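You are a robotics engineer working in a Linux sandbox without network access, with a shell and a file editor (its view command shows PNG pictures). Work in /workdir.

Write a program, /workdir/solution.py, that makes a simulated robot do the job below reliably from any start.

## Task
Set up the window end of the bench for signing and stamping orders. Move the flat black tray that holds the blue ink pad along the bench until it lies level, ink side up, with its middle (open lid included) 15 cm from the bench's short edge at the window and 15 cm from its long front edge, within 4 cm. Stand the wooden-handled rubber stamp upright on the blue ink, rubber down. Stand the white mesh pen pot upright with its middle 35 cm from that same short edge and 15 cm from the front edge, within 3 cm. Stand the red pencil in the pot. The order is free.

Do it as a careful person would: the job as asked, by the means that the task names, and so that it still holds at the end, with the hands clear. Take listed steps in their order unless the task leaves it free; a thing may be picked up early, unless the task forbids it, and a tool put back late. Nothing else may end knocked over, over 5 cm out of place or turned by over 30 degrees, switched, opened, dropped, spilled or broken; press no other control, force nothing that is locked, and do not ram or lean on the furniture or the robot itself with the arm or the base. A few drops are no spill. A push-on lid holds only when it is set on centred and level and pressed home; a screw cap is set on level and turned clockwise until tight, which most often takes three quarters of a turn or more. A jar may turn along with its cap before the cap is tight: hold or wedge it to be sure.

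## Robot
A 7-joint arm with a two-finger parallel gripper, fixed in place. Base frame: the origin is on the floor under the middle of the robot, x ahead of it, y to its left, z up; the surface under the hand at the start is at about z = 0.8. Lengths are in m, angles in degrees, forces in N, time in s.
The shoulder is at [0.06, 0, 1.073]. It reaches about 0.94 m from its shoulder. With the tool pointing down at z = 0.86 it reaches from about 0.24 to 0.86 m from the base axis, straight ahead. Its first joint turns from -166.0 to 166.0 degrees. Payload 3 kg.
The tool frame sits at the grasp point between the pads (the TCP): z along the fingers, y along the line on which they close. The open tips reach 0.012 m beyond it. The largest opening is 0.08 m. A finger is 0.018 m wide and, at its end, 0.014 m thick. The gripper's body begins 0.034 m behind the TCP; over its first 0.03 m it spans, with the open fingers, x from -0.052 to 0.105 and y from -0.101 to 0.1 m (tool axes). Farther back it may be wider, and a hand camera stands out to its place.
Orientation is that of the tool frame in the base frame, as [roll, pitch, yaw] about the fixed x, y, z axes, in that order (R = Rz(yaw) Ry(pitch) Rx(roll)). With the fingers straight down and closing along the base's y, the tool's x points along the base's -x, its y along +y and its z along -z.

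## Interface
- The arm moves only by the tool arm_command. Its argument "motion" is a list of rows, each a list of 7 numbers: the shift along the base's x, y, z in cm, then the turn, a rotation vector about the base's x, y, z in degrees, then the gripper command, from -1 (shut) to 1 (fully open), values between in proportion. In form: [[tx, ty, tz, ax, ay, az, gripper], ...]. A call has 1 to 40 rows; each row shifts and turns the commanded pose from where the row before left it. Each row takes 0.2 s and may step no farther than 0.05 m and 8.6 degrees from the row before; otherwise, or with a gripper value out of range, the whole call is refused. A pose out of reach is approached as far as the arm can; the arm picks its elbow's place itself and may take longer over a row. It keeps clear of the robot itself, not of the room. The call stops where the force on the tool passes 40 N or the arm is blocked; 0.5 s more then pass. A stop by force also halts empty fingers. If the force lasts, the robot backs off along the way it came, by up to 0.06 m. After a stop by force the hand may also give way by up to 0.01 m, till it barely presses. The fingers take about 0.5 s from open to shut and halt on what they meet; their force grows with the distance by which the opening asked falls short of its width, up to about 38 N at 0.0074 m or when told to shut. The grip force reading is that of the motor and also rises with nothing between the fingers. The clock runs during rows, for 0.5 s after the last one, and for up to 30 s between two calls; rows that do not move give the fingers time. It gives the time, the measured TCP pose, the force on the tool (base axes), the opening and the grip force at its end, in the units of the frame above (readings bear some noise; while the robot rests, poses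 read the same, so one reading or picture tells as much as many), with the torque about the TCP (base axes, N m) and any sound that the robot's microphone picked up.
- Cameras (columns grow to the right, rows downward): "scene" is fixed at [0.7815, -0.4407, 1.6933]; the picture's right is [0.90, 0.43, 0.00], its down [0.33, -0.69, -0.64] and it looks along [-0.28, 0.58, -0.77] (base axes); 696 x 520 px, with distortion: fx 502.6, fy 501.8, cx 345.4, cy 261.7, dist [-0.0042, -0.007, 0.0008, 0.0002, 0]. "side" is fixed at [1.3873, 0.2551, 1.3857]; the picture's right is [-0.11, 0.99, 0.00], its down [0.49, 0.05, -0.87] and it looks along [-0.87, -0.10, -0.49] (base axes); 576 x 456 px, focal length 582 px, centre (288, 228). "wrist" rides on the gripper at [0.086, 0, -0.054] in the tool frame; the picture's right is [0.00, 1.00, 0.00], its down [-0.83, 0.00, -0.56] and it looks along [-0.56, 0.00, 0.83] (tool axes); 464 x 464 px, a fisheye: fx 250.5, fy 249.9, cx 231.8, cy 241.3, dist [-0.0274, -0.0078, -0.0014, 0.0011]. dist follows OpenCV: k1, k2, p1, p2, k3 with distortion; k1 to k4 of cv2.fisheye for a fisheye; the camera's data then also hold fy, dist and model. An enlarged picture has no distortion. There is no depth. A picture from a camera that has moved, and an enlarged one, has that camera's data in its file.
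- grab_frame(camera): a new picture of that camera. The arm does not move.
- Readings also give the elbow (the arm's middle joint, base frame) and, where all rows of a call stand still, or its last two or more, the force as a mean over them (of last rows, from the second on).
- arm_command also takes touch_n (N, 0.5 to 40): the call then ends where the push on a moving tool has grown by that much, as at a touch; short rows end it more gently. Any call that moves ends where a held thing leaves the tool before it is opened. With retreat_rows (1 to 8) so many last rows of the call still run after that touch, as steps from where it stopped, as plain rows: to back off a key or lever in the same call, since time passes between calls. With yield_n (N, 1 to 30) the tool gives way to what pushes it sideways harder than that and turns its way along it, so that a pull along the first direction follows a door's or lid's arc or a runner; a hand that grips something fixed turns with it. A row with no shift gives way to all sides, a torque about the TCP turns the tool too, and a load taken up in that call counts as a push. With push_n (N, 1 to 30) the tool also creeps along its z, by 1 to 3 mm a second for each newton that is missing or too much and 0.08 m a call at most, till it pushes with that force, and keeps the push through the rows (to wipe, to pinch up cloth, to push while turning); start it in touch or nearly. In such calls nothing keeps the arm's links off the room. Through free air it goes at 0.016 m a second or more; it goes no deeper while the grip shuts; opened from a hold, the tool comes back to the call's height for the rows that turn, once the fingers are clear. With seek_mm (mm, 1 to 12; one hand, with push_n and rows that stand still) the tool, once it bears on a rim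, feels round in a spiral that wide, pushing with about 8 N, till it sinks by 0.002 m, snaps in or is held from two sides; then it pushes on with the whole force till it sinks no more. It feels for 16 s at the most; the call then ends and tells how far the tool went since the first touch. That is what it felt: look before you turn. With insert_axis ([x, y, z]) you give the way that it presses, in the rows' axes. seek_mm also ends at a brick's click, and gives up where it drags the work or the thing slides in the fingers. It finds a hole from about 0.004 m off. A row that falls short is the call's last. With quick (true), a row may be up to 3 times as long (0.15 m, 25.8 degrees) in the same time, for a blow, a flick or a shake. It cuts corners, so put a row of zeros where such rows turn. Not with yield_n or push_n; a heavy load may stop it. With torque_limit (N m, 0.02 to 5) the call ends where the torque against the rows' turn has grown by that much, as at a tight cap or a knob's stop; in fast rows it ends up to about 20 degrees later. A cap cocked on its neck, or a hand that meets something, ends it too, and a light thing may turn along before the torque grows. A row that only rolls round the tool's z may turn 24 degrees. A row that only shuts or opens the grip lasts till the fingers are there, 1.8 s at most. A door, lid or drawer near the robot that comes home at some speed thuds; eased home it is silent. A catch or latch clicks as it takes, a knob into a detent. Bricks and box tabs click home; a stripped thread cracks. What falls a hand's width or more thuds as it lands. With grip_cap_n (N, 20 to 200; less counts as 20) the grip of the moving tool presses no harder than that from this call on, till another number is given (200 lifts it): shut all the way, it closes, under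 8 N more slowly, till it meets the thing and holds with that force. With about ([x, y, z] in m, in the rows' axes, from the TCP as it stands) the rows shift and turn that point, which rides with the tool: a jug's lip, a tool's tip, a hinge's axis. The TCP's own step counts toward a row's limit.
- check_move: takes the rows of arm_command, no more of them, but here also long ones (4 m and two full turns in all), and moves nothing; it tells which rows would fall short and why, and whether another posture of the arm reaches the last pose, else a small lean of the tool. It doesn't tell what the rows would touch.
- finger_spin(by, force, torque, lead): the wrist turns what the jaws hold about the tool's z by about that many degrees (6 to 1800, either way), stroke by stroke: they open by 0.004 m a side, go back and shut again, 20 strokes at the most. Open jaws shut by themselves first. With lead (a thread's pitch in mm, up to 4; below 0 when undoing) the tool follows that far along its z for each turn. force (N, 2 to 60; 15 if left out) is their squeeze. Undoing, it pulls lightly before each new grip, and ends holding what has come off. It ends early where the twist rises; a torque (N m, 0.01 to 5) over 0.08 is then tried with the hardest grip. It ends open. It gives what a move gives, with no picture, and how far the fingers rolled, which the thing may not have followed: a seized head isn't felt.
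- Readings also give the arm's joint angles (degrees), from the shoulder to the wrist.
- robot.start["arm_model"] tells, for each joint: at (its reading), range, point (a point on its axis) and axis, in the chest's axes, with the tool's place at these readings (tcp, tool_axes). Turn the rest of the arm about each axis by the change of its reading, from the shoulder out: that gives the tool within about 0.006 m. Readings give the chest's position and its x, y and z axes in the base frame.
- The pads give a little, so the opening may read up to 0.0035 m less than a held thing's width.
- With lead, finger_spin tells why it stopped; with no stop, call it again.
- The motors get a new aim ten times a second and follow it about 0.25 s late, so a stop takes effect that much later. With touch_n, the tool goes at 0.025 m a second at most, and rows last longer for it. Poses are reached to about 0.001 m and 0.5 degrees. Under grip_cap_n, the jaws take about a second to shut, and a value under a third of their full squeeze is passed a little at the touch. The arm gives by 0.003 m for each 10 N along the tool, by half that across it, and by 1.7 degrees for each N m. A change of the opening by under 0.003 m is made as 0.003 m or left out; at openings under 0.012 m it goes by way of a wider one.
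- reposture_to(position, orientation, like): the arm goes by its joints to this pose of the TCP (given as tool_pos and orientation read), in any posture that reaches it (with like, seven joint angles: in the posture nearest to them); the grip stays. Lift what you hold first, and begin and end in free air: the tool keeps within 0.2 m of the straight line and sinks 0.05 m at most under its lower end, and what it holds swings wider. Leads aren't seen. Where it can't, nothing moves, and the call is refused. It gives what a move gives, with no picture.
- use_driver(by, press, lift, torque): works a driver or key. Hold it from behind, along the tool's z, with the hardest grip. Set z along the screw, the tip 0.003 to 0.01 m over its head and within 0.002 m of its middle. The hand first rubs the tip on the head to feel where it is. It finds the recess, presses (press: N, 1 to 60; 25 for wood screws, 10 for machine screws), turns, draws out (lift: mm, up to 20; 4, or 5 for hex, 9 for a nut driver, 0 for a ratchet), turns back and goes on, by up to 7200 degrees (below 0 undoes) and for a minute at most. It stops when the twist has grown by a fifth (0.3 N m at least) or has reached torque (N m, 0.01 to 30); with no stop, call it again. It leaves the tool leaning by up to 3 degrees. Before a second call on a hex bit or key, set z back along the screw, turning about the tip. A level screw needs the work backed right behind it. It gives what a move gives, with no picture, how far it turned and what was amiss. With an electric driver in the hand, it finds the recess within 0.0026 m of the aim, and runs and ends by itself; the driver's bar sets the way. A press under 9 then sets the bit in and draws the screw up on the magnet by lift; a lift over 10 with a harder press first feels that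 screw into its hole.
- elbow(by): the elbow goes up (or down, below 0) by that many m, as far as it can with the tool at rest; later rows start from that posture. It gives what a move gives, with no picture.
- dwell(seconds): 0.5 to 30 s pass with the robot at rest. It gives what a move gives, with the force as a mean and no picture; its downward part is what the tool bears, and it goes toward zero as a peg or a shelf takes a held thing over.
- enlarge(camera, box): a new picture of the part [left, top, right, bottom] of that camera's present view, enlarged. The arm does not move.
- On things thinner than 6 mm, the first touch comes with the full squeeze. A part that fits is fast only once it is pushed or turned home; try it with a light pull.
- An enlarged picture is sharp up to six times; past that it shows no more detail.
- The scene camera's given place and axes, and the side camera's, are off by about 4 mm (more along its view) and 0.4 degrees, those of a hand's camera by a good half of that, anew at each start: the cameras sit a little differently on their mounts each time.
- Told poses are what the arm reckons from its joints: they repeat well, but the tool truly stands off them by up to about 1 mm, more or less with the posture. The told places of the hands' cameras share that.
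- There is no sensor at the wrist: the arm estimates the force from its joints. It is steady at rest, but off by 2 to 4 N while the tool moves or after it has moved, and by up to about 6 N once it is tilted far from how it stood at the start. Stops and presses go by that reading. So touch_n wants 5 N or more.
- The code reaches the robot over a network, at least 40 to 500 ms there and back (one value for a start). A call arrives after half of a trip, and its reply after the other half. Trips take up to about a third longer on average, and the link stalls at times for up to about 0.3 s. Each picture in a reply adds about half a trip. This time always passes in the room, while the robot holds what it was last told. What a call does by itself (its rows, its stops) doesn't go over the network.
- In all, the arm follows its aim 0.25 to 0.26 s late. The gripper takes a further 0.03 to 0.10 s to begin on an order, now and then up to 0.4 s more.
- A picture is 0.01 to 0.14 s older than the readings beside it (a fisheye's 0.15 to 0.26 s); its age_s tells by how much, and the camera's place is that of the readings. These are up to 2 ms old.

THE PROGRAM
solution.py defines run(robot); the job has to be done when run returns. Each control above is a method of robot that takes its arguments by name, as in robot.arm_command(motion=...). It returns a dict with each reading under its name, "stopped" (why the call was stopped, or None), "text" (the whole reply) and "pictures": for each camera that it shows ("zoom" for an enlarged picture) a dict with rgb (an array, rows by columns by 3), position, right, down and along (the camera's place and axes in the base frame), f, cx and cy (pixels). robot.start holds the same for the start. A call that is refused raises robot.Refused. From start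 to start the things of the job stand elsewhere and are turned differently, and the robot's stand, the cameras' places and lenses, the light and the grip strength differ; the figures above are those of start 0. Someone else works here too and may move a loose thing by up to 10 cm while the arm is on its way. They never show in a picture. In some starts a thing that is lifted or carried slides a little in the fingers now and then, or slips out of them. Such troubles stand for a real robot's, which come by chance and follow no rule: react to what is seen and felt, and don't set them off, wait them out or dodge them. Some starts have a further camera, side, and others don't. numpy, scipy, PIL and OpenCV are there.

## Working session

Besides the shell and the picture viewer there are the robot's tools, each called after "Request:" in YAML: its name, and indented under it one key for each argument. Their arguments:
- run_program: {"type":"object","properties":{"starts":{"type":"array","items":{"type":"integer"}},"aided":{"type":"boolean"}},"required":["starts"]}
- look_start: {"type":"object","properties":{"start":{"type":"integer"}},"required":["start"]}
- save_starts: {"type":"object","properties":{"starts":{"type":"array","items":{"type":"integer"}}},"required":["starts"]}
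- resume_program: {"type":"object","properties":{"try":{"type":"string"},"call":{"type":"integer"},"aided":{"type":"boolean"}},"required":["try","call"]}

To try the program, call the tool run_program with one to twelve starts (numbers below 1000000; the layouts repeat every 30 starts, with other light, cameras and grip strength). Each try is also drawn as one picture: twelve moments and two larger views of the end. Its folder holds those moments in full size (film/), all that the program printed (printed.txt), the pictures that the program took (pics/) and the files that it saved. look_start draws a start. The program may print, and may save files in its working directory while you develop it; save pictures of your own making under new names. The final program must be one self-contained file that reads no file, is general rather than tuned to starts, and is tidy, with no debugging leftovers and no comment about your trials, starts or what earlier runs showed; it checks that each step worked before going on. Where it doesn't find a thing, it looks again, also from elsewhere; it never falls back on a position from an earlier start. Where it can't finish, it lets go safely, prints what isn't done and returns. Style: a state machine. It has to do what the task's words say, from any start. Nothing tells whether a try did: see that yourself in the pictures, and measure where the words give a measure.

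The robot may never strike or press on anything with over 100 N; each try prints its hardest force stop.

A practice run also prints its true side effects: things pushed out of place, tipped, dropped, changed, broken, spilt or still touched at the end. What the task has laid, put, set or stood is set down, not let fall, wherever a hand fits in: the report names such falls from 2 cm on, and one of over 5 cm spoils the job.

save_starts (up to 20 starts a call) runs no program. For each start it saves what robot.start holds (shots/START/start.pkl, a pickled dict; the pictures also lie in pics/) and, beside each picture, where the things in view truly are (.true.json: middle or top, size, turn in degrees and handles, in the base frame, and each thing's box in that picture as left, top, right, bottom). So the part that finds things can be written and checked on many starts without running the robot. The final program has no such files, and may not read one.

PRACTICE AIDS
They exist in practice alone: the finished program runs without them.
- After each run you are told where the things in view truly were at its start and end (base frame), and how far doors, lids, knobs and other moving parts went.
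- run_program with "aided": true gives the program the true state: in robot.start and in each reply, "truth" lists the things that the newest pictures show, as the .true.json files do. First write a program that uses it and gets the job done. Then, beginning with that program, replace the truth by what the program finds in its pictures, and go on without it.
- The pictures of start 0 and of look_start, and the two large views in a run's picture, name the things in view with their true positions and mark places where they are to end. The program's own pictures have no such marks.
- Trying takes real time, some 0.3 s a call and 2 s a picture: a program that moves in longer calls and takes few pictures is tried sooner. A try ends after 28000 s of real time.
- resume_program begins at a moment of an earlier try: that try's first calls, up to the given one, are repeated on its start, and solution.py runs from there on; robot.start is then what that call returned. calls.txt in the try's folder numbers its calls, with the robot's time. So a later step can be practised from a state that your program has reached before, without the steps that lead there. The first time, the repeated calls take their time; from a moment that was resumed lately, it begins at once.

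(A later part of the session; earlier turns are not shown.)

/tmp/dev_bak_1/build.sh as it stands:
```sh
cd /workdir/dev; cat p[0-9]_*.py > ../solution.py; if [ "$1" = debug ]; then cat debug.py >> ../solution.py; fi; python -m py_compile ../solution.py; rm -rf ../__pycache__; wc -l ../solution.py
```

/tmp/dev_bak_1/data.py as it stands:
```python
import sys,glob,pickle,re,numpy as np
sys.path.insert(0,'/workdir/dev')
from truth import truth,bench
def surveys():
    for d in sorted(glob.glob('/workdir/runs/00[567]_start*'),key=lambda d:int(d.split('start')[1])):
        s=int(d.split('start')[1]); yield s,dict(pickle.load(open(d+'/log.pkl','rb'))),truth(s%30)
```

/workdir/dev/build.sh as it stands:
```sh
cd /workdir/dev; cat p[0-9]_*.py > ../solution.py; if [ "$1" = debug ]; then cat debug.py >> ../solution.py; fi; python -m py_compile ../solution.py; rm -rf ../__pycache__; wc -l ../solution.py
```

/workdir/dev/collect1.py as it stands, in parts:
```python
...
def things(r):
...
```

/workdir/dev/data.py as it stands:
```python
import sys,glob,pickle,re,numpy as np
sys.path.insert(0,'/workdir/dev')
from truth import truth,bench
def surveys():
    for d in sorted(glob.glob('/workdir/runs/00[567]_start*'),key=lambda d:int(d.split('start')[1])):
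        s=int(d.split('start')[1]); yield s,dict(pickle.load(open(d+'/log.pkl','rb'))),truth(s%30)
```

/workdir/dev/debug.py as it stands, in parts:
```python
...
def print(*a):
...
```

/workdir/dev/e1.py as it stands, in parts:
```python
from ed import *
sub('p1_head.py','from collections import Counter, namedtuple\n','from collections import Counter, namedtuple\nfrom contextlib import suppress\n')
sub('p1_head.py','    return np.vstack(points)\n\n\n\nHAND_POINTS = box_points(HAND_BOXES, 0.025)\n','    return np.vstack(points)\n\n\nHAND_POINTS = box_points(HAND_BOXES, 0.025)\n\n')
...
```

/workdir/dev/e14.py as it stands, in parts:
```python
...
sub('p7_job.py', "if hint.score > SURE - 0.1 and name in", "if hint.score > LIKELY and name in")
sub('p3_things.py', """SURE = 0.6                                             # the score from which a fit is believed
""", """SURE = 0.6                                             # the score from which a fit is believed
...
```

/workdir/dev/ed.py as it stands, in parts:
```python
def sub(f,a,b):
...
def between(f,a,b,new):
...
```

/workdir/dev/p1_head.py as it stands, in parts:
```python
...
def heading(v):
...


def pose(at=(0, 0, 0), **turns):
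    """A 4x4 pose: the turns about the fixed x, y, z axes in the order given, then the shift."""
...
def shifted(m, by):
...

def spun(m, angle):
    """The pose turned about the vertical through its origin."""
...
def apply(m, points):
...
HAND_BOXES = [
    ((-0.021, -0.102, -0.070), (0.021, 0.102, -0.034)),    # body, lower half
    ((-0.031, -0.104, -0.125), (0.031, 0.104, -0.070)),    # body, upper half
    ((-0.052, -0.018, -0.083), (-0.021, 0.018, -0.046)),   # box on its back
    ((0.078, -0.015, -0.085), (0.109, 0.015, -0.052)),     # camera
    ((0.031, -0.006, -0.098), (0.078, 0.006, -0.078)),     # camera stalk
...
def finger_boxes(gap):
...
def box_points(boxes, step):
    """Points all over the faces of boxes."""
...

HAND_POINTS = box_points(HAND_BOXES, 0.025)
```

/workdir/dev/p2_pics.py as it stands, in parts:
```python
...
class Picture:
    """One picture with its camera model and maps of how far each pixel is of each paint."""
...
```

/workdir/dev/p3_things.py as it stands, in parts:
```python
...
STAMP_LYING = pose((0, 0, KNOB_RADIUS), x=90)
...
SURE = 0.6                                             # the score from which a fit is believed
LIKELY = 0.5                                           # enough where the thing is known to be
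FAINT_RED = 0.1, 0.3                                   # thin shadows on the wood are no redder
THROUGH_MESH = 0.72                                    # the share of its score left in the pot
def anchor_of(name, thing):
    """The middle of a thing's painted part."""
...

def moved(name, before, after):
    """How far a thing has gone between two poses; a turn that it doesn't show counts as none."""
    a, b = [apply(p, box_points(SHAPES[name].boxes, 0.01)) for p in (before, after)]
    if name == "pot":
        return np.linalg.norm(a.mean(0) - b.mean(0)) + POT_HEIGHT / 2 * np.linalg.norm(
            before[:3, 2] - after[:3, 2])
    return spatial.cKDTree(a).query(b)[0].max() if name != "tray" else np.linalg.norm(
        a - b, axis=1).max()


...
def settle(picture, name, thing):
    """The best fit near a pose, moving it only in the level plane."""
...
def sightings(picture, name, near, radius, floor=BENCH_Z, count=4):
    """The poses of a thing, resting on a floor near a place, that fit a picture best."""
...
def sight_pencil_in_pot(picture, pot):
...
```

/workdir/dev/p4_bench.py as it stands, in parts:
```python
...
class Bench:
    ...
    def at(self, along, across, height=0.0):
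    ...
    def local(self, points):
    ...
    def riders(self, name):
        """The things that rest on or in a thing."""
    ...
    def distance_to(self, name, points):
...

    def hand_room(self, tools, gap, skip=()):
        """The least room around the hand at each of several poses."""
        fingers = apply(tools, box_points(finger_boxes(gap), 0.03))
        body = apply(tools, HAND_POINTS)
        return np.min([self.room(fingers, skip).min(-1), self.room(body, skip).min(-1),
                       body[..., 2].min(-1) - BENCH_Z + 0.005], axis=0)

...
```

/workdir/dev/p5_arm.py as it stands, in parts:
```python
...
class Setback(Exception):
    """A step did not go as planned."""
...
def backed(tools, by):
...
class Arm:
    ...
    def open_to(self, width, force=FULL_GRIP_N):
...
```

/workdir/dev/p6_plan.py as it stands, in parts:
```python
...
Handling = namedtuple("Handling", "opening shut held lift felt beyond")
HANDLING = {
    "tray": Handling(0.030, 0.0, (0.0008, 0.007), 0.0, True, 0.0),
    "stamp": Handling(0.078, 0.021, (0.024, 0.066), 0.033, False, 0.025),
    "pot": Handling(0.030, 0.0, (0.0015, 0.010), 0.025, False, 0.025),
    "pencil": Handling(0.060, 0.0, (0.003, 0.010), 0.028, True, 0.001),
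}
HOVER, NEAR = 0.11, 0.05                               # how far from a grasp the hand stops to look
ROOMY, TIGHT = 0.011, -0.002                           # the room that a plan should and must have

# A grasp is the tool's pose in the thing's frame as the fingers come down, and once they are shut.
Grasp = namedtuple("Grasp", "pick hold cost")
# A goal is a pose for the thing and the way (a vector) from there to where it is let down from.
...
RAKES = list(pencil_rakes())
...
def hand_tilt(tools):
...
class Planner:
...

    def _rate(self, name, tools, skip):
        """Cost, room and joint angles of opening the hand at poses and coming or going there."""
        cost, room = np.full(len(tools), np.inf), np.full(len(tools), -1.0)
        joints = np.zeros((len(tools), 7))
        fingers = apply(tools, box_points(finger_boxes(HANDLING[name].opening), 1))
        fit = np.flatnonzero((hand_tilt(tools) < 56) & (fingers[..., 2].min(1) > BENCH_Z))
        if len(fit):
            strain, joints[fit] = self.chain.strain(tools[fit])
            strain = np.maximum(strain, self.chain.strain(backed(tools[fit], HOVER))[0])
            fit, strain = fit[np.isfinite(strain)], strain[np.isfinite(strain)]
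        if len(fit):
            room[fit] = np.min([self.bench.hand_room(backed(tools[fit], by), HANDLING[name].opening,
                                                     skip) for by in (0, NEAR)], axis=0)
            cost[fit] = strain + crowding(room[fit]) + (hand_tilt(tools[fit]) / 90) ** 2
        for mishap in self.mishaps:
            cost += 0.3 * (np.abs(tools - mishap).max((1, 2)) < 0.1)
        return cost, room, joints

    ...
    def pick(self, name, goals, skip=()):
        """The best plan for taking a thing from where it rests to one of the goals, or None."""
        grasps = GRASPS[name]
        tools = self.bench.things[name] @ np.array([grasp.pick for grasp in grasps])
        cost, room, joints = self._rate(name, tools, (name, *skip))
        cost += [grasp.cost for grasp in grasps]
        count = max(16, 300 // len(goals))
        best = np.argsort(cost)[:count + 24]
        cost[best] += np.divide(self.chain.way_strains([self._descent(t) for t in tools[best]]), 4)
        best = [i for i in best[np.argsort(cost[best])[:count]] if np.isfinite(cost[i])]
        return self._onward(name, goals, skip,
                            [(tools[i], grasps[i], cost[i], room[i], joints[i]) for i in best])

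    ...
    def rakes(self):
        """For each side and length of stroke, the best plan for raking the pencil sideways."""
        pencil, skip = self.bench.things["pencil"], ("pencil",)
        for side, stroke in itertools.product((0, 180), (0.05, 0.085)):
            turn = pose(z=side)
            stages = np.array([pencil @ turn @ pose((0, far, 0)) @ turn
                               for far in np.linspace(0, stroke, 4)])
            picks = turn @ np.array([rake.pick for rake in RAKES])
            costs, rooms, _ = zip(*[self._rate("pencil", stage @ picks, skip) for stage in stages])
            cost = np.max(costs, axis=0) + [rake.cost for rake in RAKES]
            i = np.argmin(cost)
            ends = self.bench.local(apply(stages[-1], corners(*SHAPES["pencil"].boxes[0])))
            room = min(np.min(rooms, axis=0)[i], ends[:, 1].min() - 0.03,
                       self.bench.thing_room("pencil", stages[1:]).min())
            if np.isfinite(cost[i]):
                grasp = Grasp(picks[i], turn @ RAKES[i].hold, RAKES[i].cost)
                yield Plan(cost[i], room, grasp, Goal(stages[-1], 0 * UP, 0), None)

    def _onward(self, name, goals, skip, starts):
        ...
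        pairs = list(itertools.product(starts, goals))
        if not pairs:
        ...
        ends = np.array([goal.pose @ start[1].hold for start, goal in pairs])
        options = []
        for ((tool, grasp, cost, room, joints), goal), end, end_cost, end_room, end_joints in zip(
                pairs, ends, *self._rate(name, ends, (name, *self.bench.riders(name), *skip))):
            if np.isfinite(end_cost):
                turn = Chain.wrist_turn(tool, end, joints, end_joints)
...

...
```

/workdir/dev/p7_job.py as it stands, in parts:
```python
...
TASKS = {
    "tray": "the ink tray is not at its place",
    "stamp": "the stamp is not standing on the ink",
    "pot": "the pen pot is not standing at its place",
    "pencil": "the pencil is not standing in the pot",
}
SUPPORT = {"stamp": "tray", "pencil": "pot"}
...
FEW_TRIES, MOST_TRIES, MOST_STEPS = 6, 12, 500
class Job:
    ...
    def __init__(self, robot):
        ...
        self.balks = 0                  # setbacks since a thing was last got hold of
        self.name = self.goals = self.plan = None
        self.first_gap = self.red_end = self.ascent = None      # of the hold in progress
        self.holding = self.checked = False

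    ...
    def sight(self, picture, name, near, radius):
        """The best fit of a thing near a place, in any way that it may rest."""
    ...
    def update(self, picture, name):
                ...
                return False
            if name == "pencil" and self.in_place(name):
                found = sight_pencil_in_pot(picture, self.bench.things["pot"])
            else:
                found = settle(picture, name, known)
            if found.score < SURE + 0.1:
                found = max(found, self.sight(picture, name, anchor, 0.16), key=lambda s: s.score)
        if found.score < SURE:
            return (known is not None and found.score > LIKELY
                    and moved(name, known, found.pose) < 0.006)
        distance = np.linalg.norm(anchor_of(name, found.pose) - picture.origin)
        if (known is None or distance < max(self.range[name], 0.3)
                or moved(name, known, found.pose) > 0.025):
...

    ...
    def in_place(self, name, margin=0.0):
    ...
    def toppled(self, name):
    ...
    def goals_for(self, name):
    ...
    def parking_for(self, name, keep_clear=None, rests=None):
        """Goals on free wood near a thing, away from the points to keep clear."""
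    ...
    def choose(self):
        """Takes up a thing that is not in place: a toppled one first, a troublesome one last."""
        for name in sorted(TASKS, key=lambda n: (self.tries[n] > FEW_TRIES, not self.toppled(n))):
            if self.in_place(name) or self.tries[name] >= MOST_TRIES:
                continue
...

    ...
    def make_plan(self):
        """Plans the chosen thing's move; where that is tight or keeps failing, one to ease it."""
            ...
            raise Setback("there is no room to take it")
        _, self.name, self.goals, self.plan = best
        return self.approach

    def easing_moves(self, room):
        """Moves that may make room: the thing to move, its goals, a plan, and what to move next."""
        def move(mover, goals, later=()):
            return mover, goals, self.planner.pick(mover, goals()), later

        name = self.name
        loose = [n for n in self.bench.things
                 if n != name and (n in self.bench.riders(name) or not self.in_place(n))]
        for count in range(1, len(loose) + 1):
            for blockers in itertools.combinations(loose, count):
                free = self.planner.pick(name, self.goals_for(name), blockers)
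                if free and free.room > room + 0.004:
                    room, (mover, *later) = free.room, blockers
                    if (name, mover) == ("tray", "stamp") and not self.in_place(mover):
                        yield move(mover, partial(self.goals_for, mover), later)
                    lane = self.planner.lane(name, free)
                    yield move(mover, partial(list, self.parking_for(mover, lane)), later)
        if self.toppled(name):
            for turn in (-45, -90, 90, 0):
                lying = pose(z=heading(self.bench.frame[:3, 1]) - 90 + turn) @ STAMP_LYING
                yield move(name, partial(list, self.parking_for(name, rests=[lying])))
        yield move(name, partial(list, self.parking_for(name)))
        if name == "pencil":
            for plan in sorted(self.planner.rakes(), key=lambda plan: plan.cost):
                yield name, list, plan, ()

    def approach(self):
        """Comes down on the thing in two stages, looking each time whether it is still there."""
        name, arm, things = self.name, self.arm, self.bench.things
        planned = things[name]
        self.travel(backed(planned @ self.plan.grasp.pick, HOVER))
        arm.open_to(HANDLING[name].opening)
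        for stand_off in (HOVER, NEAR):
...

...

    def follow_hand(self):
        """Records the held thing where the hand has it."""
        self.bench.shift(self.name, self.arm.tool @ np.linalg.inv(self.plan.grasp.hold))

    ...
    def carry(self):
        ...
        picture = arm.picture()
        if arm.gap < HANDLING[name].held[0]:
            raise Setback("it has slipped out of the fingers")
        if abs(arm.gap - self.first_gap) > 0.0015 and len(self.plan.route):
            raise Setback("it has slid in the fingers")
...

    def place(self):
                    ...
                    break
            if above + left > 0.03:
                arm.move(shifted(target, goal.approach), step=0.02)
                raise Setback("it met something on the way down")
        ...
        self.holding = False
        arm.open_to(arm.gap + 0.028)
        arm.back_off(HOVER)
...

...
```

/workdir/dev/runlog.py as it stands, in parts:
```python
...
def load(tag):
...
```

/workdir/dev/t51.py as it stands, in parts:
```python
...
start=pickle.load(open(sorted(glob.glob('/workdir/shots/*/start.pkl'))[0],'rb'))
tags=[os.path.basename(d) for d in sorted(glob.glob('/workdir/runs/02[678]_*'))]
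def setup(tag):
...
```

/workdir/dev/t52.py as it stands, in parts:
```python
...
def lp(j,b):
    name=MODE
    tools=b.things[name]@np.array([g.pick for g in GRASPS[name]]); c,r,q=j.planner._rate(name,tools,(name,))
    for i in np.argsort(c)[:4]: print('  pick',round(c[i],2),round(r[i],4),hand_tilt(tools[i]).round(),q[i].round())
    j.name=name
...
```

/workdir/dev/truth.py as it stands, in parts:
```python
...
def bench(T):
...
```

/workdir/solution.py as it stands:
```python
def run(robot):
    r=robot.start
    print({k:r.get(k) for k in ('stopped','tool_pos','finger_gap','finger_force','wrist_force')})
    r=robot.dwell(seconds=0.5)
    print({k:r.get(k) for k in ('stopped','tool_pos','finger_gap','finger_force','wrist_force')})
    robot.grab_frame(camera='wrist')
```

Request:
resume_program:
  try: "033_start23"
  call: 45

```text
start 23: the program ran to its end; ended at 65 s after 2 calls; force stops 0; side effects: none; picture: runs/037_start23/film.png
truly, at the start (base frame, m): ink pad middle [0.509, 0.205, 0.808], turned 125.0 degrees; bench left end top [0.325, 0.523, 0.8], turned -45.0 degrees; rubber stamp middle [0.658, 0.308, 0.839], turned 132.0 degrees; ink pad top [0.539, 0.226, 0.814], turned 125.0 degrees; pen pot middle [0.658, 0.032, 0.849], turned -45.0 degrees; pencil middle [0.798, -0.048, 0.804], turned -60.0 degrees
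truly, at the end (base frame, m): ink pad middle [0.509, 0.205, 0.808], turned 125.0 degrees; bench left end top [0.325, 0.523, 0.8], turned -45.0 degrees; rubber stamp middle [0.658, 0.308, 0.839], turned 132.0 degrees; ink pad top [0.539, 0.226, 0.814], turned 125.0 degrees; pen pot middle [0.658, 0.032, 0.849], turned -45.0 degrees; pencil middle [0.798, -0.048, 0.804], turned -60.0 degrees; cutting mat middle [0.895, 0.338, 0.801], turned -35.0 degrees
truly, parts that move: water mist bottle trigger turns from 0 (shut) to 20 (open) degrees: -0 at the start, -0 to -0 on the way, -0 at the end
{'stopped': None, 'tool_pos': [0.6145, 0.2124, 0.8119], 'finger_gap': 0.0, 'finger_force': 27.3, 'wrist_force': [0.0, 0.8, 3.8]}
{'stopped': None, 'tool_pos': [0.6145, 0.2124, 0.8119], 'finger_gap': 0.0, 'finger_force': 27.7, 'wrist_force': [0.1, 1.1, 3.8]}
```

```bash
cd /workdir && sh dev/build.sh debug; cd /workdir; ls runs/033_start23/pics | tr '\n' ' ' | cut -c1-900; ls runs/037_start23/pics; python - <<'EOF'
import cv2,glob,numpy as np,os
fs=sorted(glob.glob('/workdir/runs/033_start23/pics/*_wrist.png'),key=lambda f:int(os.path.basename(f).split('_')[0]))
print([os.path.basename(f) for f in fs[:22]])
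ims=[cv2.imread(f) for f in fs[10:15]]+[cv2.imread(sorted(glob.glob('/workdir/runs/037_start23/pics/*_wrist.png'))[-1])]
cv2.imwrite('/workdir/m1.png',np.vstack([np.hstack(ims[:3]),np.hstack(ims[3:])]))
EOF
```

```text
1728 ../solution.py
000_scene.json 000_scene.png 000_side.json 000_side.png 000_wrist.json 000_wrist.png 006_wrist.json 006_wrist.png 009_wrist.json 009_wrist.png 014_wrist.json 014_wrist.png 018_wrist.json 018_wrist.png 021_wrist.json 021_wrist.png 025_wrist.json 025_wrist.png 028_wrist.json 028_wrist.png 032_wrist.json 032_wrist.png 036_wrist.json 036_wrist.png 040_wrist.json 040_wrist.png 046_wrist.json 046_wrist.png 049_wrist.json 049_wrist.png 063_wrist.json 063_wrist.png 069_wrist.json 069_wrist.png 073_wrist.json 073_wrist.png 086_wrist.json 086_wrist.png 092_wrist.json 092_wrist.png 096_wrist.json 096_wrist.png 105_wrist.json 105_wrist.png 109_wrist.json 109_wrist.png 112_wrist.json 112_wrist.png 118_wrist.json 118_wrist.png 123_wrist.json 123_wrist.png 129_wrist.json 129_wrist.png 132_wrist.json 132_wrist.png 140_wrist.json 140_wrist.png 144_wrist.json 144_wrist.png 147_wrist.json 147_wrist.png 150
058_wrist.json
058_wrist.png
['000_wrist.png', '006_wrist.png', '009_wrist.png', '014_wrist.png', '018_wrist.png', '021_wrist.png', '025_wrist.png', '028_wrist.png', '032_wrist.png', '036_wrist.png', '040_wrist.png', '046_wrist.png', '049_wrist.png', '063_wrist.png', '069_wrist.png', '073_wrist.png', '086_wrist.png', '092_wrist.png', '096_wrist.png', '105_wrist.png', '109_wrist.png', '112_wrist.png']
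```

View /workdir/m1.png

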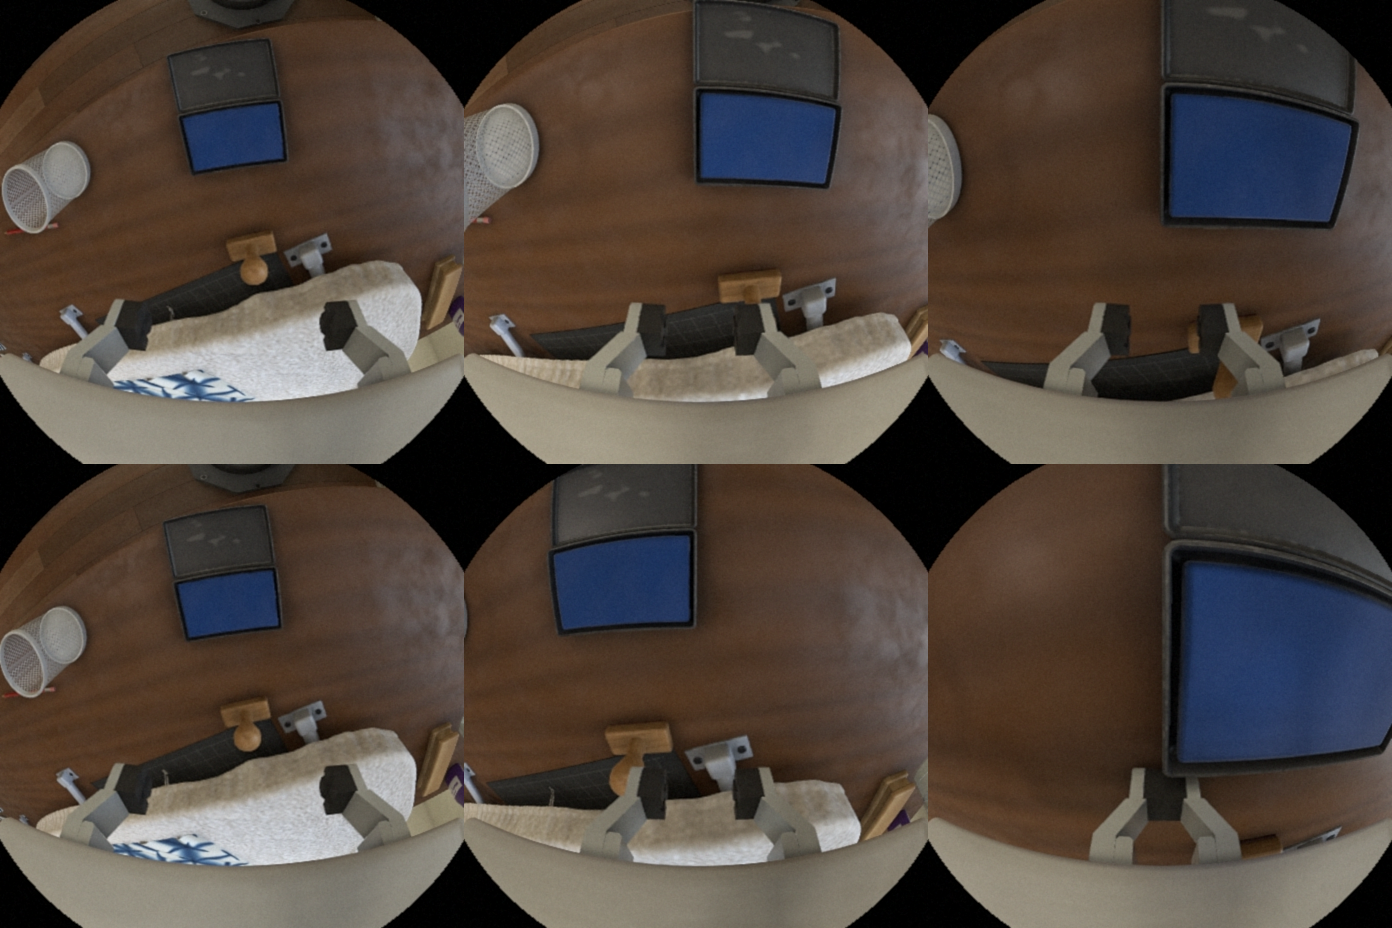

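```bash
cd /workdir/dev && cat lib.py | head -30; cat > t53.py <<'EOF'
from runlog import *
import builtins; print=builtins.print
def pic_file(f,gap=0.08):
    d=json.load(open(f[:-4]+'.json')); d=d.get('camera',d) if isinstance(d.get('camera'),dict) else d
    d=dict(d,rgb=cv2.imread(f)[:,:,::-1])
    ax=np.array([d['right'],d['down'],d['along']]); m=np.array([[0,1,0],[-.83,0,-.56],[-.56,0,.83]])
    Rm=Rotation.from_matrix(ax.T@m).as_matrix(); t=np.eye(4); t[:3,:3]=Rm; t[:3,3]=np.array(d['position'])-Rm@[.086,0,-.054]
    return Picture(d,t,gap)
if __name__=='__main__':
    fs=sorted(glob.glob('/workdir/runs/033_start23/pics/*_wrist.png'))
    T=pose([0.509,0.205,.8],z=125); F=T@pose(2*INK*[1,1,0],z=180)
    for f in fs[:19]:
        p=pic_file(f); s=max(sightings(p,'tray',T[:3,3],.16),key=lambda s:s.score,default=None)
        print(os.path.basename(f),round(np.linalg.norm(p.origin-T[:3,3]),2),'right %.2f flipped %.2f'%(settle(p,'tray',T).score,settle(p,'tray',F).score),s and (round(s.score,2),round(heading(s.pose[:3,0]))))
EOF
python t53.py
```

```text
import glob,sys
sys.path.insert(0,'/workdir/dev')
for _f in sorted(glob.glob('/workdir/dev/p[0-9]_*.py')): exec(compile(open(_f).read(),_f,'exec'))
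from data import *; from mont import mont
np.set_printoptions(precision=3,suppress=True,linewidth=200)
def tool_of(r):
    m=np.eye(4); m[:3,:3]=Rotation.from_euler('xyz',r['orientation'],degrees=True).as_matrix(); m[:3,3]=r['tool_pos']; return m
def wrist(r,tool=None,gap=0.08):
    p=r['pictures']['wrist']
    if tool is None:
        A=np.array([p['right'],p['down'],p['along']]); At=np.array([[0,1,0],[-.828,0,-.561],[-.561,0,.828]])
        tool=np.eye(4); tool[:3,:3]=Rotation.from_matrix(A.T@At).as_matrix(); tool[:3,3]=p['position']-tool[:3,:3]@[0.0852,0,-0.0558]
    return Picture(p,tool,gap)
def true_bench(T):
    o,u,v,y=bench(T); return pose([*o,0.8],z=y)
000_wrist.png 0.57 right 0.89 flipped 0.72 (np.float64(0.89), 124)
006_wrist.png 0.44 right 0.88 flipped 0.70 (np.float64(0.88), 125)
009_wrist.png 0.46 right 0.88 flipped 0.70 (np.float64(0.88), 125)
014_wrist.png 0.49 right 0.87 flipped 0.69 (np.float64(0.88), 125)
018_wrist.png 0.51 right 0.87 flipped 0.71 (np.float64(0.87), 125)
021_wrist.png 0.5 right 0.89 flipped 0.67 (np.float64(0.89), 125)
025_wrist.png 0.56 right 0.86 flipped 0.64 (np.float64(0.86), 124)
028_wrist.png 0.42 right 0.88 flipped 0.65 (np.float64(0.88), 125)
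032_wrist.png 0.39 right 0.87 flipped 0.63 (np.float64(0.87), 124)
036_wrist.png 0.43 right 0.54 flipped 0.60 (np.float64(0.6), -60)
040_wrist.png 0.28 right 0.88 flipped 0.71 (np.float64(0.88), 125)
046_wrist.png 0.19 right 0.90 flipped 0.70 (np.float64(0.89), 125)
049_wrist.png 0.13 right 0.83 flipped 0.69 (np.float64(0.78), 125)
063_wrist.png 0.28 right 0.88 flipped 0.70 (np.float64(0.89), 125)
069_wrist.png 0.19 right 0.91 flipped 0.72 (np.float64(0.92), 124)
073_wrist.png 0.14 right 0.77 flipped 0.71 (np.float64(0.42), -145)
086_wrist.png 0.28 right 0.89 flipped 0.70 (np.float64(0.89), 124)
092_wrist.png 0.23 right 0.81 flipped 0.71 (np.float64(0.82), 124)
096_wrist.png 0.18 right 0.54 flipped 0.38 (np.float64(0.34), 135)
```

```bash
cd /workdir/dev && sed -n 44,66p p6_plan.py
```

```text
    for yaw, pitch in itertools.product((90, 270), (-110, -90, -70, 70, 90, 110)):
        tool = pose(0.011 * UP, x=180, y=pitch, z=yaw)
        yield Grasp(tool, tool, 0.1)


def pot_grasps():
    """Pinches of the rim."""
    for yaw, side, pitch in itertools.product(range(0, 360, 15), (1, -1), (-15, 0, 15)):
        tool = pose(z=yaw) @ pose((0, side * (POT_RADIUS - 0.002), POT_HEIGHT - 0.014),
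                                  x=180, y=pitch)
        yield Grasp(tool, tool, 0.0)


def on_the_wood(lean):
    """The fingers over the pencil's axis, leaning toward x, with their lower edge on the bench."""
    angle = np.radians(abs(lean))
    return pose((0, 0, TIP * np.cos(angle) + 0.009 * np.sin(angle) - PENCIL_RADIUS + 0.0005),
                x=180, y=lean)


def pencil_grasps():
    """Holds near one end, leaning toward the other, and holds that only serve to fetch it out.
```

```bash
cd /workdir/dev && ls e16.py 2>/dev/null; grep -n "opening" p[0-9]_*.py | cut -c1-150; grep -n "Grasp(" p[0-9]_*.py | cut -c1-150
```

```text
p4_bench.py:68:            taken = [ndimage.binary_opening(~free, np.ones((3, 3))) for free in self.free]
p6_plan.py:5:# opening, shut: the gaps asked before and at the grasp.  held: the gaps that show a good hold.
p6_plan.py:8:Handling = namedtuple("Handling", "opening shut held lift felt beyond")
p6_plan.py:109:        """Cost, room and joint angles of opening the hand at poses and coming or going there."""
p6_plan.py:112:        fingers = apply(tools, box_points(finger_boxes(HANDLING[name].opening), 1))
p6_plan.py:119:            room[fit] = np.min([self.bench.hand_room(backed(tools[fit], by), HANDLING[name].opening,
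p7_job.py:317:        arm.open_to(HANDLING[name].opening)
p6_plan.py:32:        yield Grasp(tool, tool, 0.15 * (yaw == 0) + 0.1 * (flip == 0) + abs(at[1] - 0.036))
p6_plan.py:43:        yield Grasp(tool, tool, 0.05 * abs(np.sin(np.radians(yaw * 2))) + (roll / 60) ** 2)
p6_plan.py:46:        yield Grasp(tool, tool, 0.1)
p6_plan.py:54:        yield Grasp(tool, tool, 0.0)
p6_plan.py:75:            yield Grasp(spot @ pose((0, aside, 0)) @ hand, spot @ hand, cost)
p6_plan.py:85:        yield Grasp(tool, shifted(tool, (0, spare / np.cos(angle), 0)), 4 * abs(along))
p6_plan.py:165:                grasp = Grasp(picks[i], turn @ RAKES[i].hold, RAKES[i].cost)
```

```bash
cd /workdir/dev && cat > e16.py <<'EOF'
from ed import *
# ---- openings belong to grasps
sub('p1_head.py', """HAND_POINTS = box_points(HAND_BOXES, 0.025)
""", """HAND_POINTS = box_points(HAND_BOXES, 0.025)
FINGER_POINTS = box_points(finger_boxes(0)[:3], 0.03)


def finger_points(gaps):
    \"\"\"Points on both fingers, at one gap or at each of several.\"\"\"
    one = FINGER_POINTS + np.multiply.outer(gaps, [[0, 0.5, 0]])
    return np.concatenate([one, one * [1, -1, 1]], axis=-2)
""")
sub('p4_bench.py', "def hand_room(self, tools, gap, skip=()):", "def hand_room(self, tools, gaps, skip=()):")
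sub('p4_bench.py', "apply(tools, box_points(finger_boxes(gap), 0.03))", "apply(tools, finger_points(gaps))")
sub('p6_plan.py', "# opening, shut: the gaps asked before and at the grasp.  held: the gaps that show a good hold.", "# shut: the gap asked at the grasp.  held: the gaps that show a good hold.")
sub('p6_plan.py', '"opening shut held', '"shut held')
sub('p6_plan.py', '"tray": Handling(0.030, ', '"tray": Handling(')
sub('p6_plan.py', '"stamp": Handling(0.078, ', '"stamp": Handling(')
sub('p6_plan.py', '"pot": Handling(0.030, ', '"pot": Handling(')
sub('p6_plan.py', '"pencil": Handling(0.060, ', '"pencil": Handling(')
sub('p6_plan.py', """# A grasp is the tool's pose in the thing's frame as the fingers come down, and once they are shut.
Grasp = namedtuple("Grasp", "pick hold cost")""", """WALL_OPENING, PENCIL_OPENING, NARROW_OPENING, WIDE_OPENING = 0.03, 0.06, 0.046, 0.078

# A grasp is the tool's pose in the thing's frame as the open fingers come down, and once shut.
Grasp = namedtuple("Grasp", "pick hold opening cost")""")
sub('p6_plan.py', "        yield Grasp(tool, tool, 0.15 * (yaw == 0) + 0.1 * (flip == 0) + abs(at[1] - 0.036))\n",
"""        cost = 0.15 * (yaw == 0) + 0.1 * (flip == 0) + abs(at[1] - 0.036)
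        yield Grasp(tool, tool, WALL_OPENING, cost)
""")
sub('p6_plan.py', "        yield Grasp(tool, tool, 0.05 * abs(np.sin(np.radians(yaw * 2))) + (roll / 60) ** 2)\n",
"""        cost = 0.05 * abs(np.sin(np.radians(yaw * 2))) + (roll / 60) ** 2
        yield Grasp(tool, tool, WIDE_OPENING, cost)
        if yaw % 90 == 0:
            yield Grasp(tool, tool, NARROW_OPENING, cost + 0.2)
""")
sub('p6_plan.py', "yield Grasp(tool, tool, 0.1)", "yield Grasp(tool, tool, WIDE_OPENING, 0.1)")
sub('p6_plan.py', "yield Grasp(tool, tool, 0.0)", "yield Grasp(tool, tool, WALL_OPENING, 0.0)")
sub('p6_plan.py', "@ hand, spot @ hand, cost)", "@ hand, spot @ hand, PENCIL_OPENING, cost)")
sub('p6_plan.py', "        yield Grasp(tool, shifted(tool, (0, spare / np.cos(angle), 0)), 4 * abs(along))\n",
"""        touching = shifted(tool, (0, spare / np.cos(angle), 0))
        yield Grasp(tool, touching, PENCIL_OPENING, 4 * abs(along))
""")
sub('p6_plan.py', "grasp = Grasp(picks[i], turn @ RAKES[i].hold, RAKES[i].cost)", "grasp = RAKES[i]._replace(pick=picks[i], hold=turn @ RAKES[i].hold)")
sub('p6_plan.py', """    def _rate(self, name, tools, skip):
        \"\"\"Cost, room and joint angles of opening the hand at poses and coming or going there.\"\"\"
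""", """    def _rate(self, tools, grasps, skip):
        \"\"\"Cost, room and joint angles of opening the hand at poses and coming or going there.\"\"\"
""")
sub('p6_plan.py', """        joints = np.zeros((len(tools), 7))
        fingers = apply(tools, box_points(finger_boxes(HANDLING[name].opening), 1))
""", """        joints, gaps = np.zeros((len(tools), 7)), np.array([grasp.opening for grasp in grasps])
        fingers = apply(tools, finger_points(gaps))
""")
sub('p6_plan.py', """backed(tools[fit], by), HANDLING[name].opening,
                                                     skip) for by in (0, NEAR)], axis=0)""",
"""backed(tools[fit], by), gaps[fit], skip)
                                for by in (0, NEAR)], axis=0)""")
sub('p6_plan.py', "self._rate(name, tools, (name, *skip))", "self._rate(tools, grasps, (name, *skip))")
sub('p6_plan.py', """self._rate("pencil", stage @ picks, skip)""", "self._rate(stage @ picks, RAKES, skip)")
sub('p6_plan.py', """        options = []
        for ((tool, grasp, cost, room, joints), goal), end, end_cost, end_room, end_joints in zip(
                pairs, ends, *self._rate(name, ends, (name, *self.bench.riders(name), *skip))):
""", """        ratings = self._rate(ends, [start[1] for start, _ in pairs],
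                             (name, *self.bench.riders(name), *skip))
        options = []
        for ((tool, grasp, cost, room, joints), goal), end, end_cost, end_room, end_joints in zip(
                pairs, ends, *ratings):
""")
sub('p7_job.py', "arm.open_to(HANDLING[name].opening)", "arm.open_to(self.plan.grasp.opening)")
sub('p7_job.py', "arm.open_to(arm.gap + 0.028)", "arm.open_to(min(arm.gap + 0.028, self.plan.grasp.opening))")

# ---- the turned-round fit is a rival at every look
between('p7_job.py', """            if name == "pencil" and self.in_place(name):
                found = sight_pencil""", "        if found.score < SURE:\n", """            if name == "pencil" and self.in_place(name):
                found, rivals = sight_pencil_in_pot(picture, self.bench.things["pot"]), []
            else:
                found = settle(picture, name, known)
                rivals = [settle(picture, name, turned_round(name, known))]
            if found.score < SURE + 0.1:
                rivals.append(self.sight(picture, name, anchor, 0.16))
            for rival in rivals:
                if rival.score > found.score + BETTER:
                    found = rival
""")
sub('p3_things.py', """FAINT_RED = """, """BETTER = 0.07                                          # the lead by which a fit ousts another
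FAINT_RED = """)
sub('p3_things.py', """def moved(name, before, after):""", """def turned_round(name, thing):
    \"\"\"The pose turned end for end with its paint left in place, which looks much the same.\"\"\"
    other = spun(thing, 180)
    return shifted(other, anchor_of(name, thing) - anchor_of(name, other))


def moved(name, before, after):""")

# ---- as a last resort, things that are in place make way
between('p7_job.py', "    def easing_moves(self", "    def approach(self", '''    def easing_moves(self, room):
        """Moves that may make room: the thing to move, its goals, a plan, and what to move next."""
        def move(mover, goals, later=()):
            return mover, goals, self.planner.pick(mover, goals()), later

        def clearing(movable, room):
            for count in range(1, len(movable) + 1):
                for blockers in itertools.combinations(movable, count):
                    free = self.planner.pick(name, self.goals_for(name), blockers)
                    if free and free.room > room + 0.004:
                        room, (mover, *later) = free.room, blockers
                        if (name, mover) == ("tray", "stamp") and not self.in_place(mover):
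                            yield move(mover, partial(self.goals_for, mover), later)
                        lane = self.planner.lane(name, free)
                        yield move(mover, partial(list, self.parking_for(mover, lane)), later)

        name = self.name
        others = [n for n in self.bench.things if n != name]
        loose = [n for n in others if n in self.bench.riders(name) or not self.in_place(n)]
        yield from clearing(loose, room)
        if self.toppled(name):
            for turn in (-45, -90, 90, 0):
                lying = pose(z=heading(self.bench.frame[:3, 1]) - 90 + turn) @ STAMP_LYING
                yield move(name, partial(list, self.parking_for(name, rests=[lying])))
        yield move(name, partial(list, self.parking_for(name)))
        if name == "pencil":
            for plan in sorted(self.planner.rakes(), key=lambda plan: plan.cost):
                yield name, list, plan, ()
        if room < TIGHT:
            yield from clearing([n for n in others if n not in loose and n not in SUPPORT], room)

''')
sub('p7_job.py', """        _, self.name, self.goals, self.plan = best
""", """        _, self.name, self.goals, self.plan = best
        self.waiting = name if self.name != name else None
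""")
sub('p7_job.py', """        self.name = self.goals = self.plan = None
""", """        self.name = self.goals = self.plan = None
        self.waiting = None             # the thing for which another has last made way
""")
sub('p7_job.py', """        for name in sorted(TASKS, key=lambda n: (self.tries[n] > FEW_TRIES, not self.toppled(n))):
""", """        for name in sorted(TASKS, key=lambda n: (self.tries[n] > FEW_TRIES, not self.toppled(n),
                                                 n != self.waiting)):
""")

# ---- a slip on the way down is named as such
sub('p7_job.py', """            if above + left > 0.03:
""", """            self.check_hold()
            if above + left > 0.03:
""")
sub('p7_job.py', """        if arm.gap < HANDLING[name].held[0]:
            raise Setback("it has slipped out of the fingers")
        if abs(""", """        self.check_hold()
        if abs(""")
sub('p7_job.py', """    def follow_hand(self):
""", """    def check_hold(self):
        if self.arm.gap < HANDLING[self.name].held[0]:
            raise Setback("it has slipped out of the fingers")

    def follow_hand(self):
""")
EOF
python e16.py && sh build.sh debug && awk 'length>100' p[0-9]_*.py; sed -i 's/c,r,q=j.planner._rate(name,tools,(name,))/c,r,q=j.planner._rate(tools,GRASPS[name],(name,))/' t52.py; python - <<'EOF'
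from t51 import *
for a in [('stamp',16),('stamp',34),('stamp',10),('pencil',34),('pencil',53),('pencil',11),('plain',3),('plain',20),('plain',0),('plain',1)]: print(one(a))
EOF
```

```text
1767 ../solution.py
(16, '027_start76', ([0.22, 0.26], 179), False, ['Xstamp', 'Xstamp', 'pot:40/0.1', 'pencil:24/0.9', 'Xstamp'], 11)
(34, '026_start65', ([0.33, 0.3], 129), False, ['Xstamp', 'Xstamp', 'pot:70/0.1', 'pencil:21/1.4', 'Xstamp'], 8)
(10, '027_start106', ([0.53, 0.16], 139), True, ['stamp:2/1.4', 'stamp:16/1.9', 'stamp:17/0.4', 'tray:25/0.1', 'pot:42/0.1', 'pencil:24/0.9'], 10)
(34, '026_start65', ([0.26, 0.18], -81), True, ['pot:45/0.3', 'pencil:21/1.1', 'pot:9/0.6'], 9)
(53, '028_start90', ([0.39, 0.19], -66), False, ['Xpencil', 'Xpencil', 'Xpencil'], 17)
(11, '027_start107', ([0.42, 0.17], 92), True, ['pencil:3/2.5'], 1)
(3, '026_start64', None, True, ['tray:23/0.1', 'stamp:2/3.1', 'pot:17/0.3', 'pencil:23/1.0'], 6)
(20, '027_start94', None, True, ['tray:23/0.1', 'stamp:2/1.6', 'pot:17/0.2', 'pencil:24/1.0'], 6)
(0, '026_start60', None, True, ['stamp:17/0.4', 'tray:27/0.2', 'pot:47/0.0', 'pencil:24/1.3'], 3)
(1, '026_start61', None, True, ['stamp:17/0.4', 'tray:25/0.2', 'pot:30/0.2', 'pencil:24/1.3'], 10)
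```

```bash
cd /workdir/dev && sed -i "s/print('  pick',round(c\[i\],2)/print('  pick',GRASPS[name][i].opening,round(c[i],2)/" t52.py && python t52.py stamp 16 | cut -c1-150 && python t52.py pencil 53 | cut -c1-150
```

```text
  pick 0.078 1.31 -0.0021 20.0 [ 60.  41.   0. 100.  32.  38. -99.]
  pick 0.078 1.35 -0.0021 20.0 [ 60.  40.   0. 100.  32.  38.  81.]
  pick 0.078 1.36 -0.0027 0.0 [ 63.  41.   0.  97.   0.  42. -71.]
  pick 0.078 3.07 -0.0027 0.0 [ 63.  41.   0.  97.   0.  42. 109.]
   pot (np.float64(0.2), np.float64(0.0402), array([0.71, 0.14, 0.  ]))
   stamp (np.float64(1.94), np.float64(-0.0027), array([0.35, 0.12, 0.02]))
   stamp (np.float64(1.94), np.float64(-0.0027), array([0.32, 0.1 , 0.02]))
   stamp (np.float64(2.31), np.float64(-0.0021), array([0.32, 0.1 , 0.02]))
   stamp (np.float64(2.04), np.float64(-0.0027), array([0.32, 0.1 , 0.02]))
   stamp (np.float64(47.0), np.float64(-0.1155), array([0.29, 0.24, 0.  ]))
   tray (np.float64(0.32), np.float64(0.0195), array([0.56, 0.1 , 0.  ]))
(16, '027_start76', ([0.22, 0.26], 179), True, [], 3)
  pick 0.06 2.08 -0.0066 0.0 [ 50.  28.   0. 122.   0.  30. -19.]
  pick 0.06 2.22 -0.0072 0.0 [ 50.  29.   0. 121.   0.  30. -18.]
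  pick 0.06 2.25 -0.0073 0.0 [ 50.  28.   0. 123.   0.  29. -19.]
  pick 0.06 2.3 -0.0075 0.0 [ 48.  28.   0. 122.   0.  30. -21.]
   pencil (np.float64(4.0), np.float64(-0.0075), array([0.53, 0.1 , 0.  ]))
   pencil (np.float64(4.44), np.float64(-0.0132), array([0.44, 0.21, 0.  ]))
   pencil (np.float64(7.75), np.float64(-0.0183), array([0.47, 0.23, 0.  ]))
   pencil (np.float64(24.55), np.float64(-0.0288), array([0.35, 0.17, 0.  ]))
   pencil (np.float64(28.03), np.float64(-0.0375), array([0.31, 0.16, 0.  ]))
   tray (np.float64(6.08), np.float64(-0.016), array([0.62, 0.1 , 0.  ]))
   pot (np.float64(0.36), np.float64(0.017), array([0.59, 0.1 , 0.  ]))
(53, '028_start90', ([0.39, 0.19], -66), True, [], 5)
```

View /workdir/m1.png

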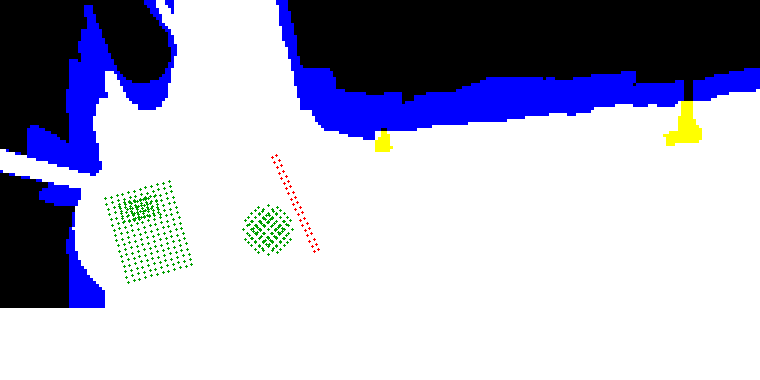

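```bash
cd /workdir/dev && cat > t54.py <<'EOF'
from t51 import *
ALL=list(GRASPS['stamp'])
def one2(k):
    rng=np.random.default_rng(k); j,b,first,last=setup(tags[k%len(tags)]); b.things=dict(first)
    if k%3: b.things['tray']=last['tray']
    for _ in range(500):
        p=anchor_of('tray',b.things['tray'])+np.append(rng.normal(0,.07,2),0); p[2]=BENCH_Z
        th=pose(p,z=rng.uniform(0,360))@STAMP_LYING; b.things['stamp']=th; pts=apply(th,box_points(SHAPES['stamp'].boxes,.01))
        if b.room(pts,('stamp',)).min()>0.001 and b.local(pts)[:,1].min()>0 and b.distance_to('tray',pts).min()<.02 and b.local(p)[0]>b.local(b.things['tray'][:3,3])[0]-.03-(k%3==0): break
    out=[]
    for G in (ALL,[g for g in ALL if g.opening>.07]):
        GRASPS['stamp']=G; j.name='stamp'
        try: j.make_plan(); out.append((j.name,round(j.plan.room*1000),j.plan.grasp.opening))
        except Setback: out.append(None)
    GRASPS['stamp']=ALL
    return out
if __name__=='__main__':
    with mp.Pool(2) as P: res=P.map(one2,range(60),1)
    for i in (0,1): print('narrow' if i==0 else 'wide only','dead',sum(r[i] is None for r in res),'tight',sum(r[i] is not None and r[i][1]<5 for r in res))
    for r in res:
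        if r[0]!=r[1] and (None in r or min(r[0][1],r[1][1])<6): print(r)
EOF
timeout 570 python t54.py
```

```text
narrow dead 9 tight 5
wide only dead 10 tight 6
[('stamp', 13, 0.046), ('stamp', 0, 0.078)]
[('stamp', 4, 0.046), ('stamp', 4, 0.078)]
[('stamp', 1, 0.046), ('stamp', -1, 0.078)]
[('stamp', 8, 0.046), None]
```

```bash
cd /workdir/dev && cat > t55.py <<'EOF'
from t51 import *
def one2(k):
    rng=np.random.default_rng(k); j,b,first,last=setup(tags[k%len(tags)]); b.things=dict(first)
    if k%3: b.things['tray']=last['tray']
    for _ in range(500):
        p=anchor_of('tray',b.things['tray'])+np.append(rng.normal(0,.07,2),0); p[2]=BENCH_Z
        th=pose(p,z=rng.uniform(0,360))@STAMP_LYING; b.things['stamp']=th; pts=apply(th,box_points(SHAPES['stamp'].boxes,.01))
        if b.room(pts,('stamp',)).min()>0.001 and b.local(pts)[:,1].min()>0 and b.distance_to('tray',pts).min()<.02 and b.local(p)[0]>b.local(b.things['tray'][:3,3])[0]-.03-(k%3==0): break
    j.name='stamp'
    try:
        j.make_plan(); return None
    except Setback: pass
    name='stamp'; tools=th@np.array([g.pick for g in GRASPS[name]]); c,r,q=j.planner._rate(tools,GRASPS[name],(name,))
    txt=f'{k} '+' | '.join(f'{GRASPS[name][i].opening} c{c[i]:.1f} r{r[i]*1000:.0f} t{hand_tilt(tools[i]):.0f}' for i in np.argsort(c)[:3])+' || '+' '.join(f'{m}:{p and round(p.room*1000)}' for m,g,p,l in j.easing_moves(-1))
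    im=np.dstack([b.free[0]*255,b.free[1]*255,b.free[1]*255]).astype(np.uint8).transpose(1,0,2)[::-1]
    im=cv2.resize(im,None,fx=2,fy=2,interpolation=0)
    for n,t in b.things.items():
        for x,y in b.local(apply(t,box_points(SHAPES[n].boxes,.01)))[:,:2]: cv2.circle(im,(int((x+.1)/.005*2),int(im.shape[0]-(y+.1)/.005*2)),1,(0,0,255) if n==name else (0,160,0),-1)
    im=im[100:290,20:400].copy(); cv2.putText(im,str(k),(340,180),0,.6,(0,0,0),2)
    return txt,im
if __name__=='__main__':
    with mp.Pool(2) as P: res=[r for r in P.map(one2,range(60),1) if r]
    for t,_ in res: print(t)
    ims=[i for _,i in res]
    if ims:
        ims+=[0*ims[0]]*(-len(ims)%3); cv2.imwrite('/workdir/m1.png',np.vstack([np.hstack(ims[i:i+3]) for i in range(0,len(ims),3)]))
EOF
timeout 570 python t55.py
```

```text
5 0.078 c6.5 r-17 t20 | 0.078 c6.5 r-17 t20 | 0.046 c12.2 r-22 t0 || stamp:-17 stamp:-17 stamp:-17 stamp:-17 stamp:None
6 0.078 c6.7 r-17 t20 | 0.078 c6.7 r-17 t20 | 0.078 c23.4 r-28 t0 || stamp:-17 stamp:-17 stamp:-17 stamp:-17 stamp:None
23 0.046 c2.3 r-8 t0 | 0.078 c2.3 r-8 t0 | 0.078 c2.7 r-9 t20 || stamp:-8 stamp:-8 stamp:-8 stamp:-8 stamp:None
24 0.078 c1.6 r-4 t0 | 0.078 c1.7 r-4 t0 | 0.078 c2.4 r-8 t20 || tray:14 stamp:-4 stamp:-4 stamp:-4 stamp:-4 stamp:-48
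32 0.078 c1.6 r-4 t0 | 0.046 c2.3 r-8 t0 | 0.078 c2.3 r-8 t0 || pot:49 stamp:-4 stamp:-4 stamp:-4 stamp:-4 stamp:-182 tray:12
33 0.078 c28.0 r-58 t0 | 0.046 c28.0 r-58 t0 | 0.078 c28.0 r-58 t0 || stamp:-58 stamp:-58 stamp:-58 stamp:-58 stamp:None
37 0.078 c1.2 r-1 t20 | 0.078 c1.2 r-1 t20 | 0.078 c1.2 r-1 t20 || pot:54 stamp:-1 stamp:-1 stamp:-1 stamp:-1 stamp:-18 tray:3
42 0.078 c28.0 r-64 t0 | 0.046 c28.0 r-64 t0 | 0.078 c28.0 r-64 t0 || stamp:-64 stamp:-38 stamp:-64 stamp:-64 stamp:None
57 0.078 c28.0 r-43 t0 | 0.046 c28.0 r-43 t0 | 0.078 c28.0 r-43 t0 || stamp:-43 stamp:-38 stamp:-43 stamp:-43 stamp:None
```

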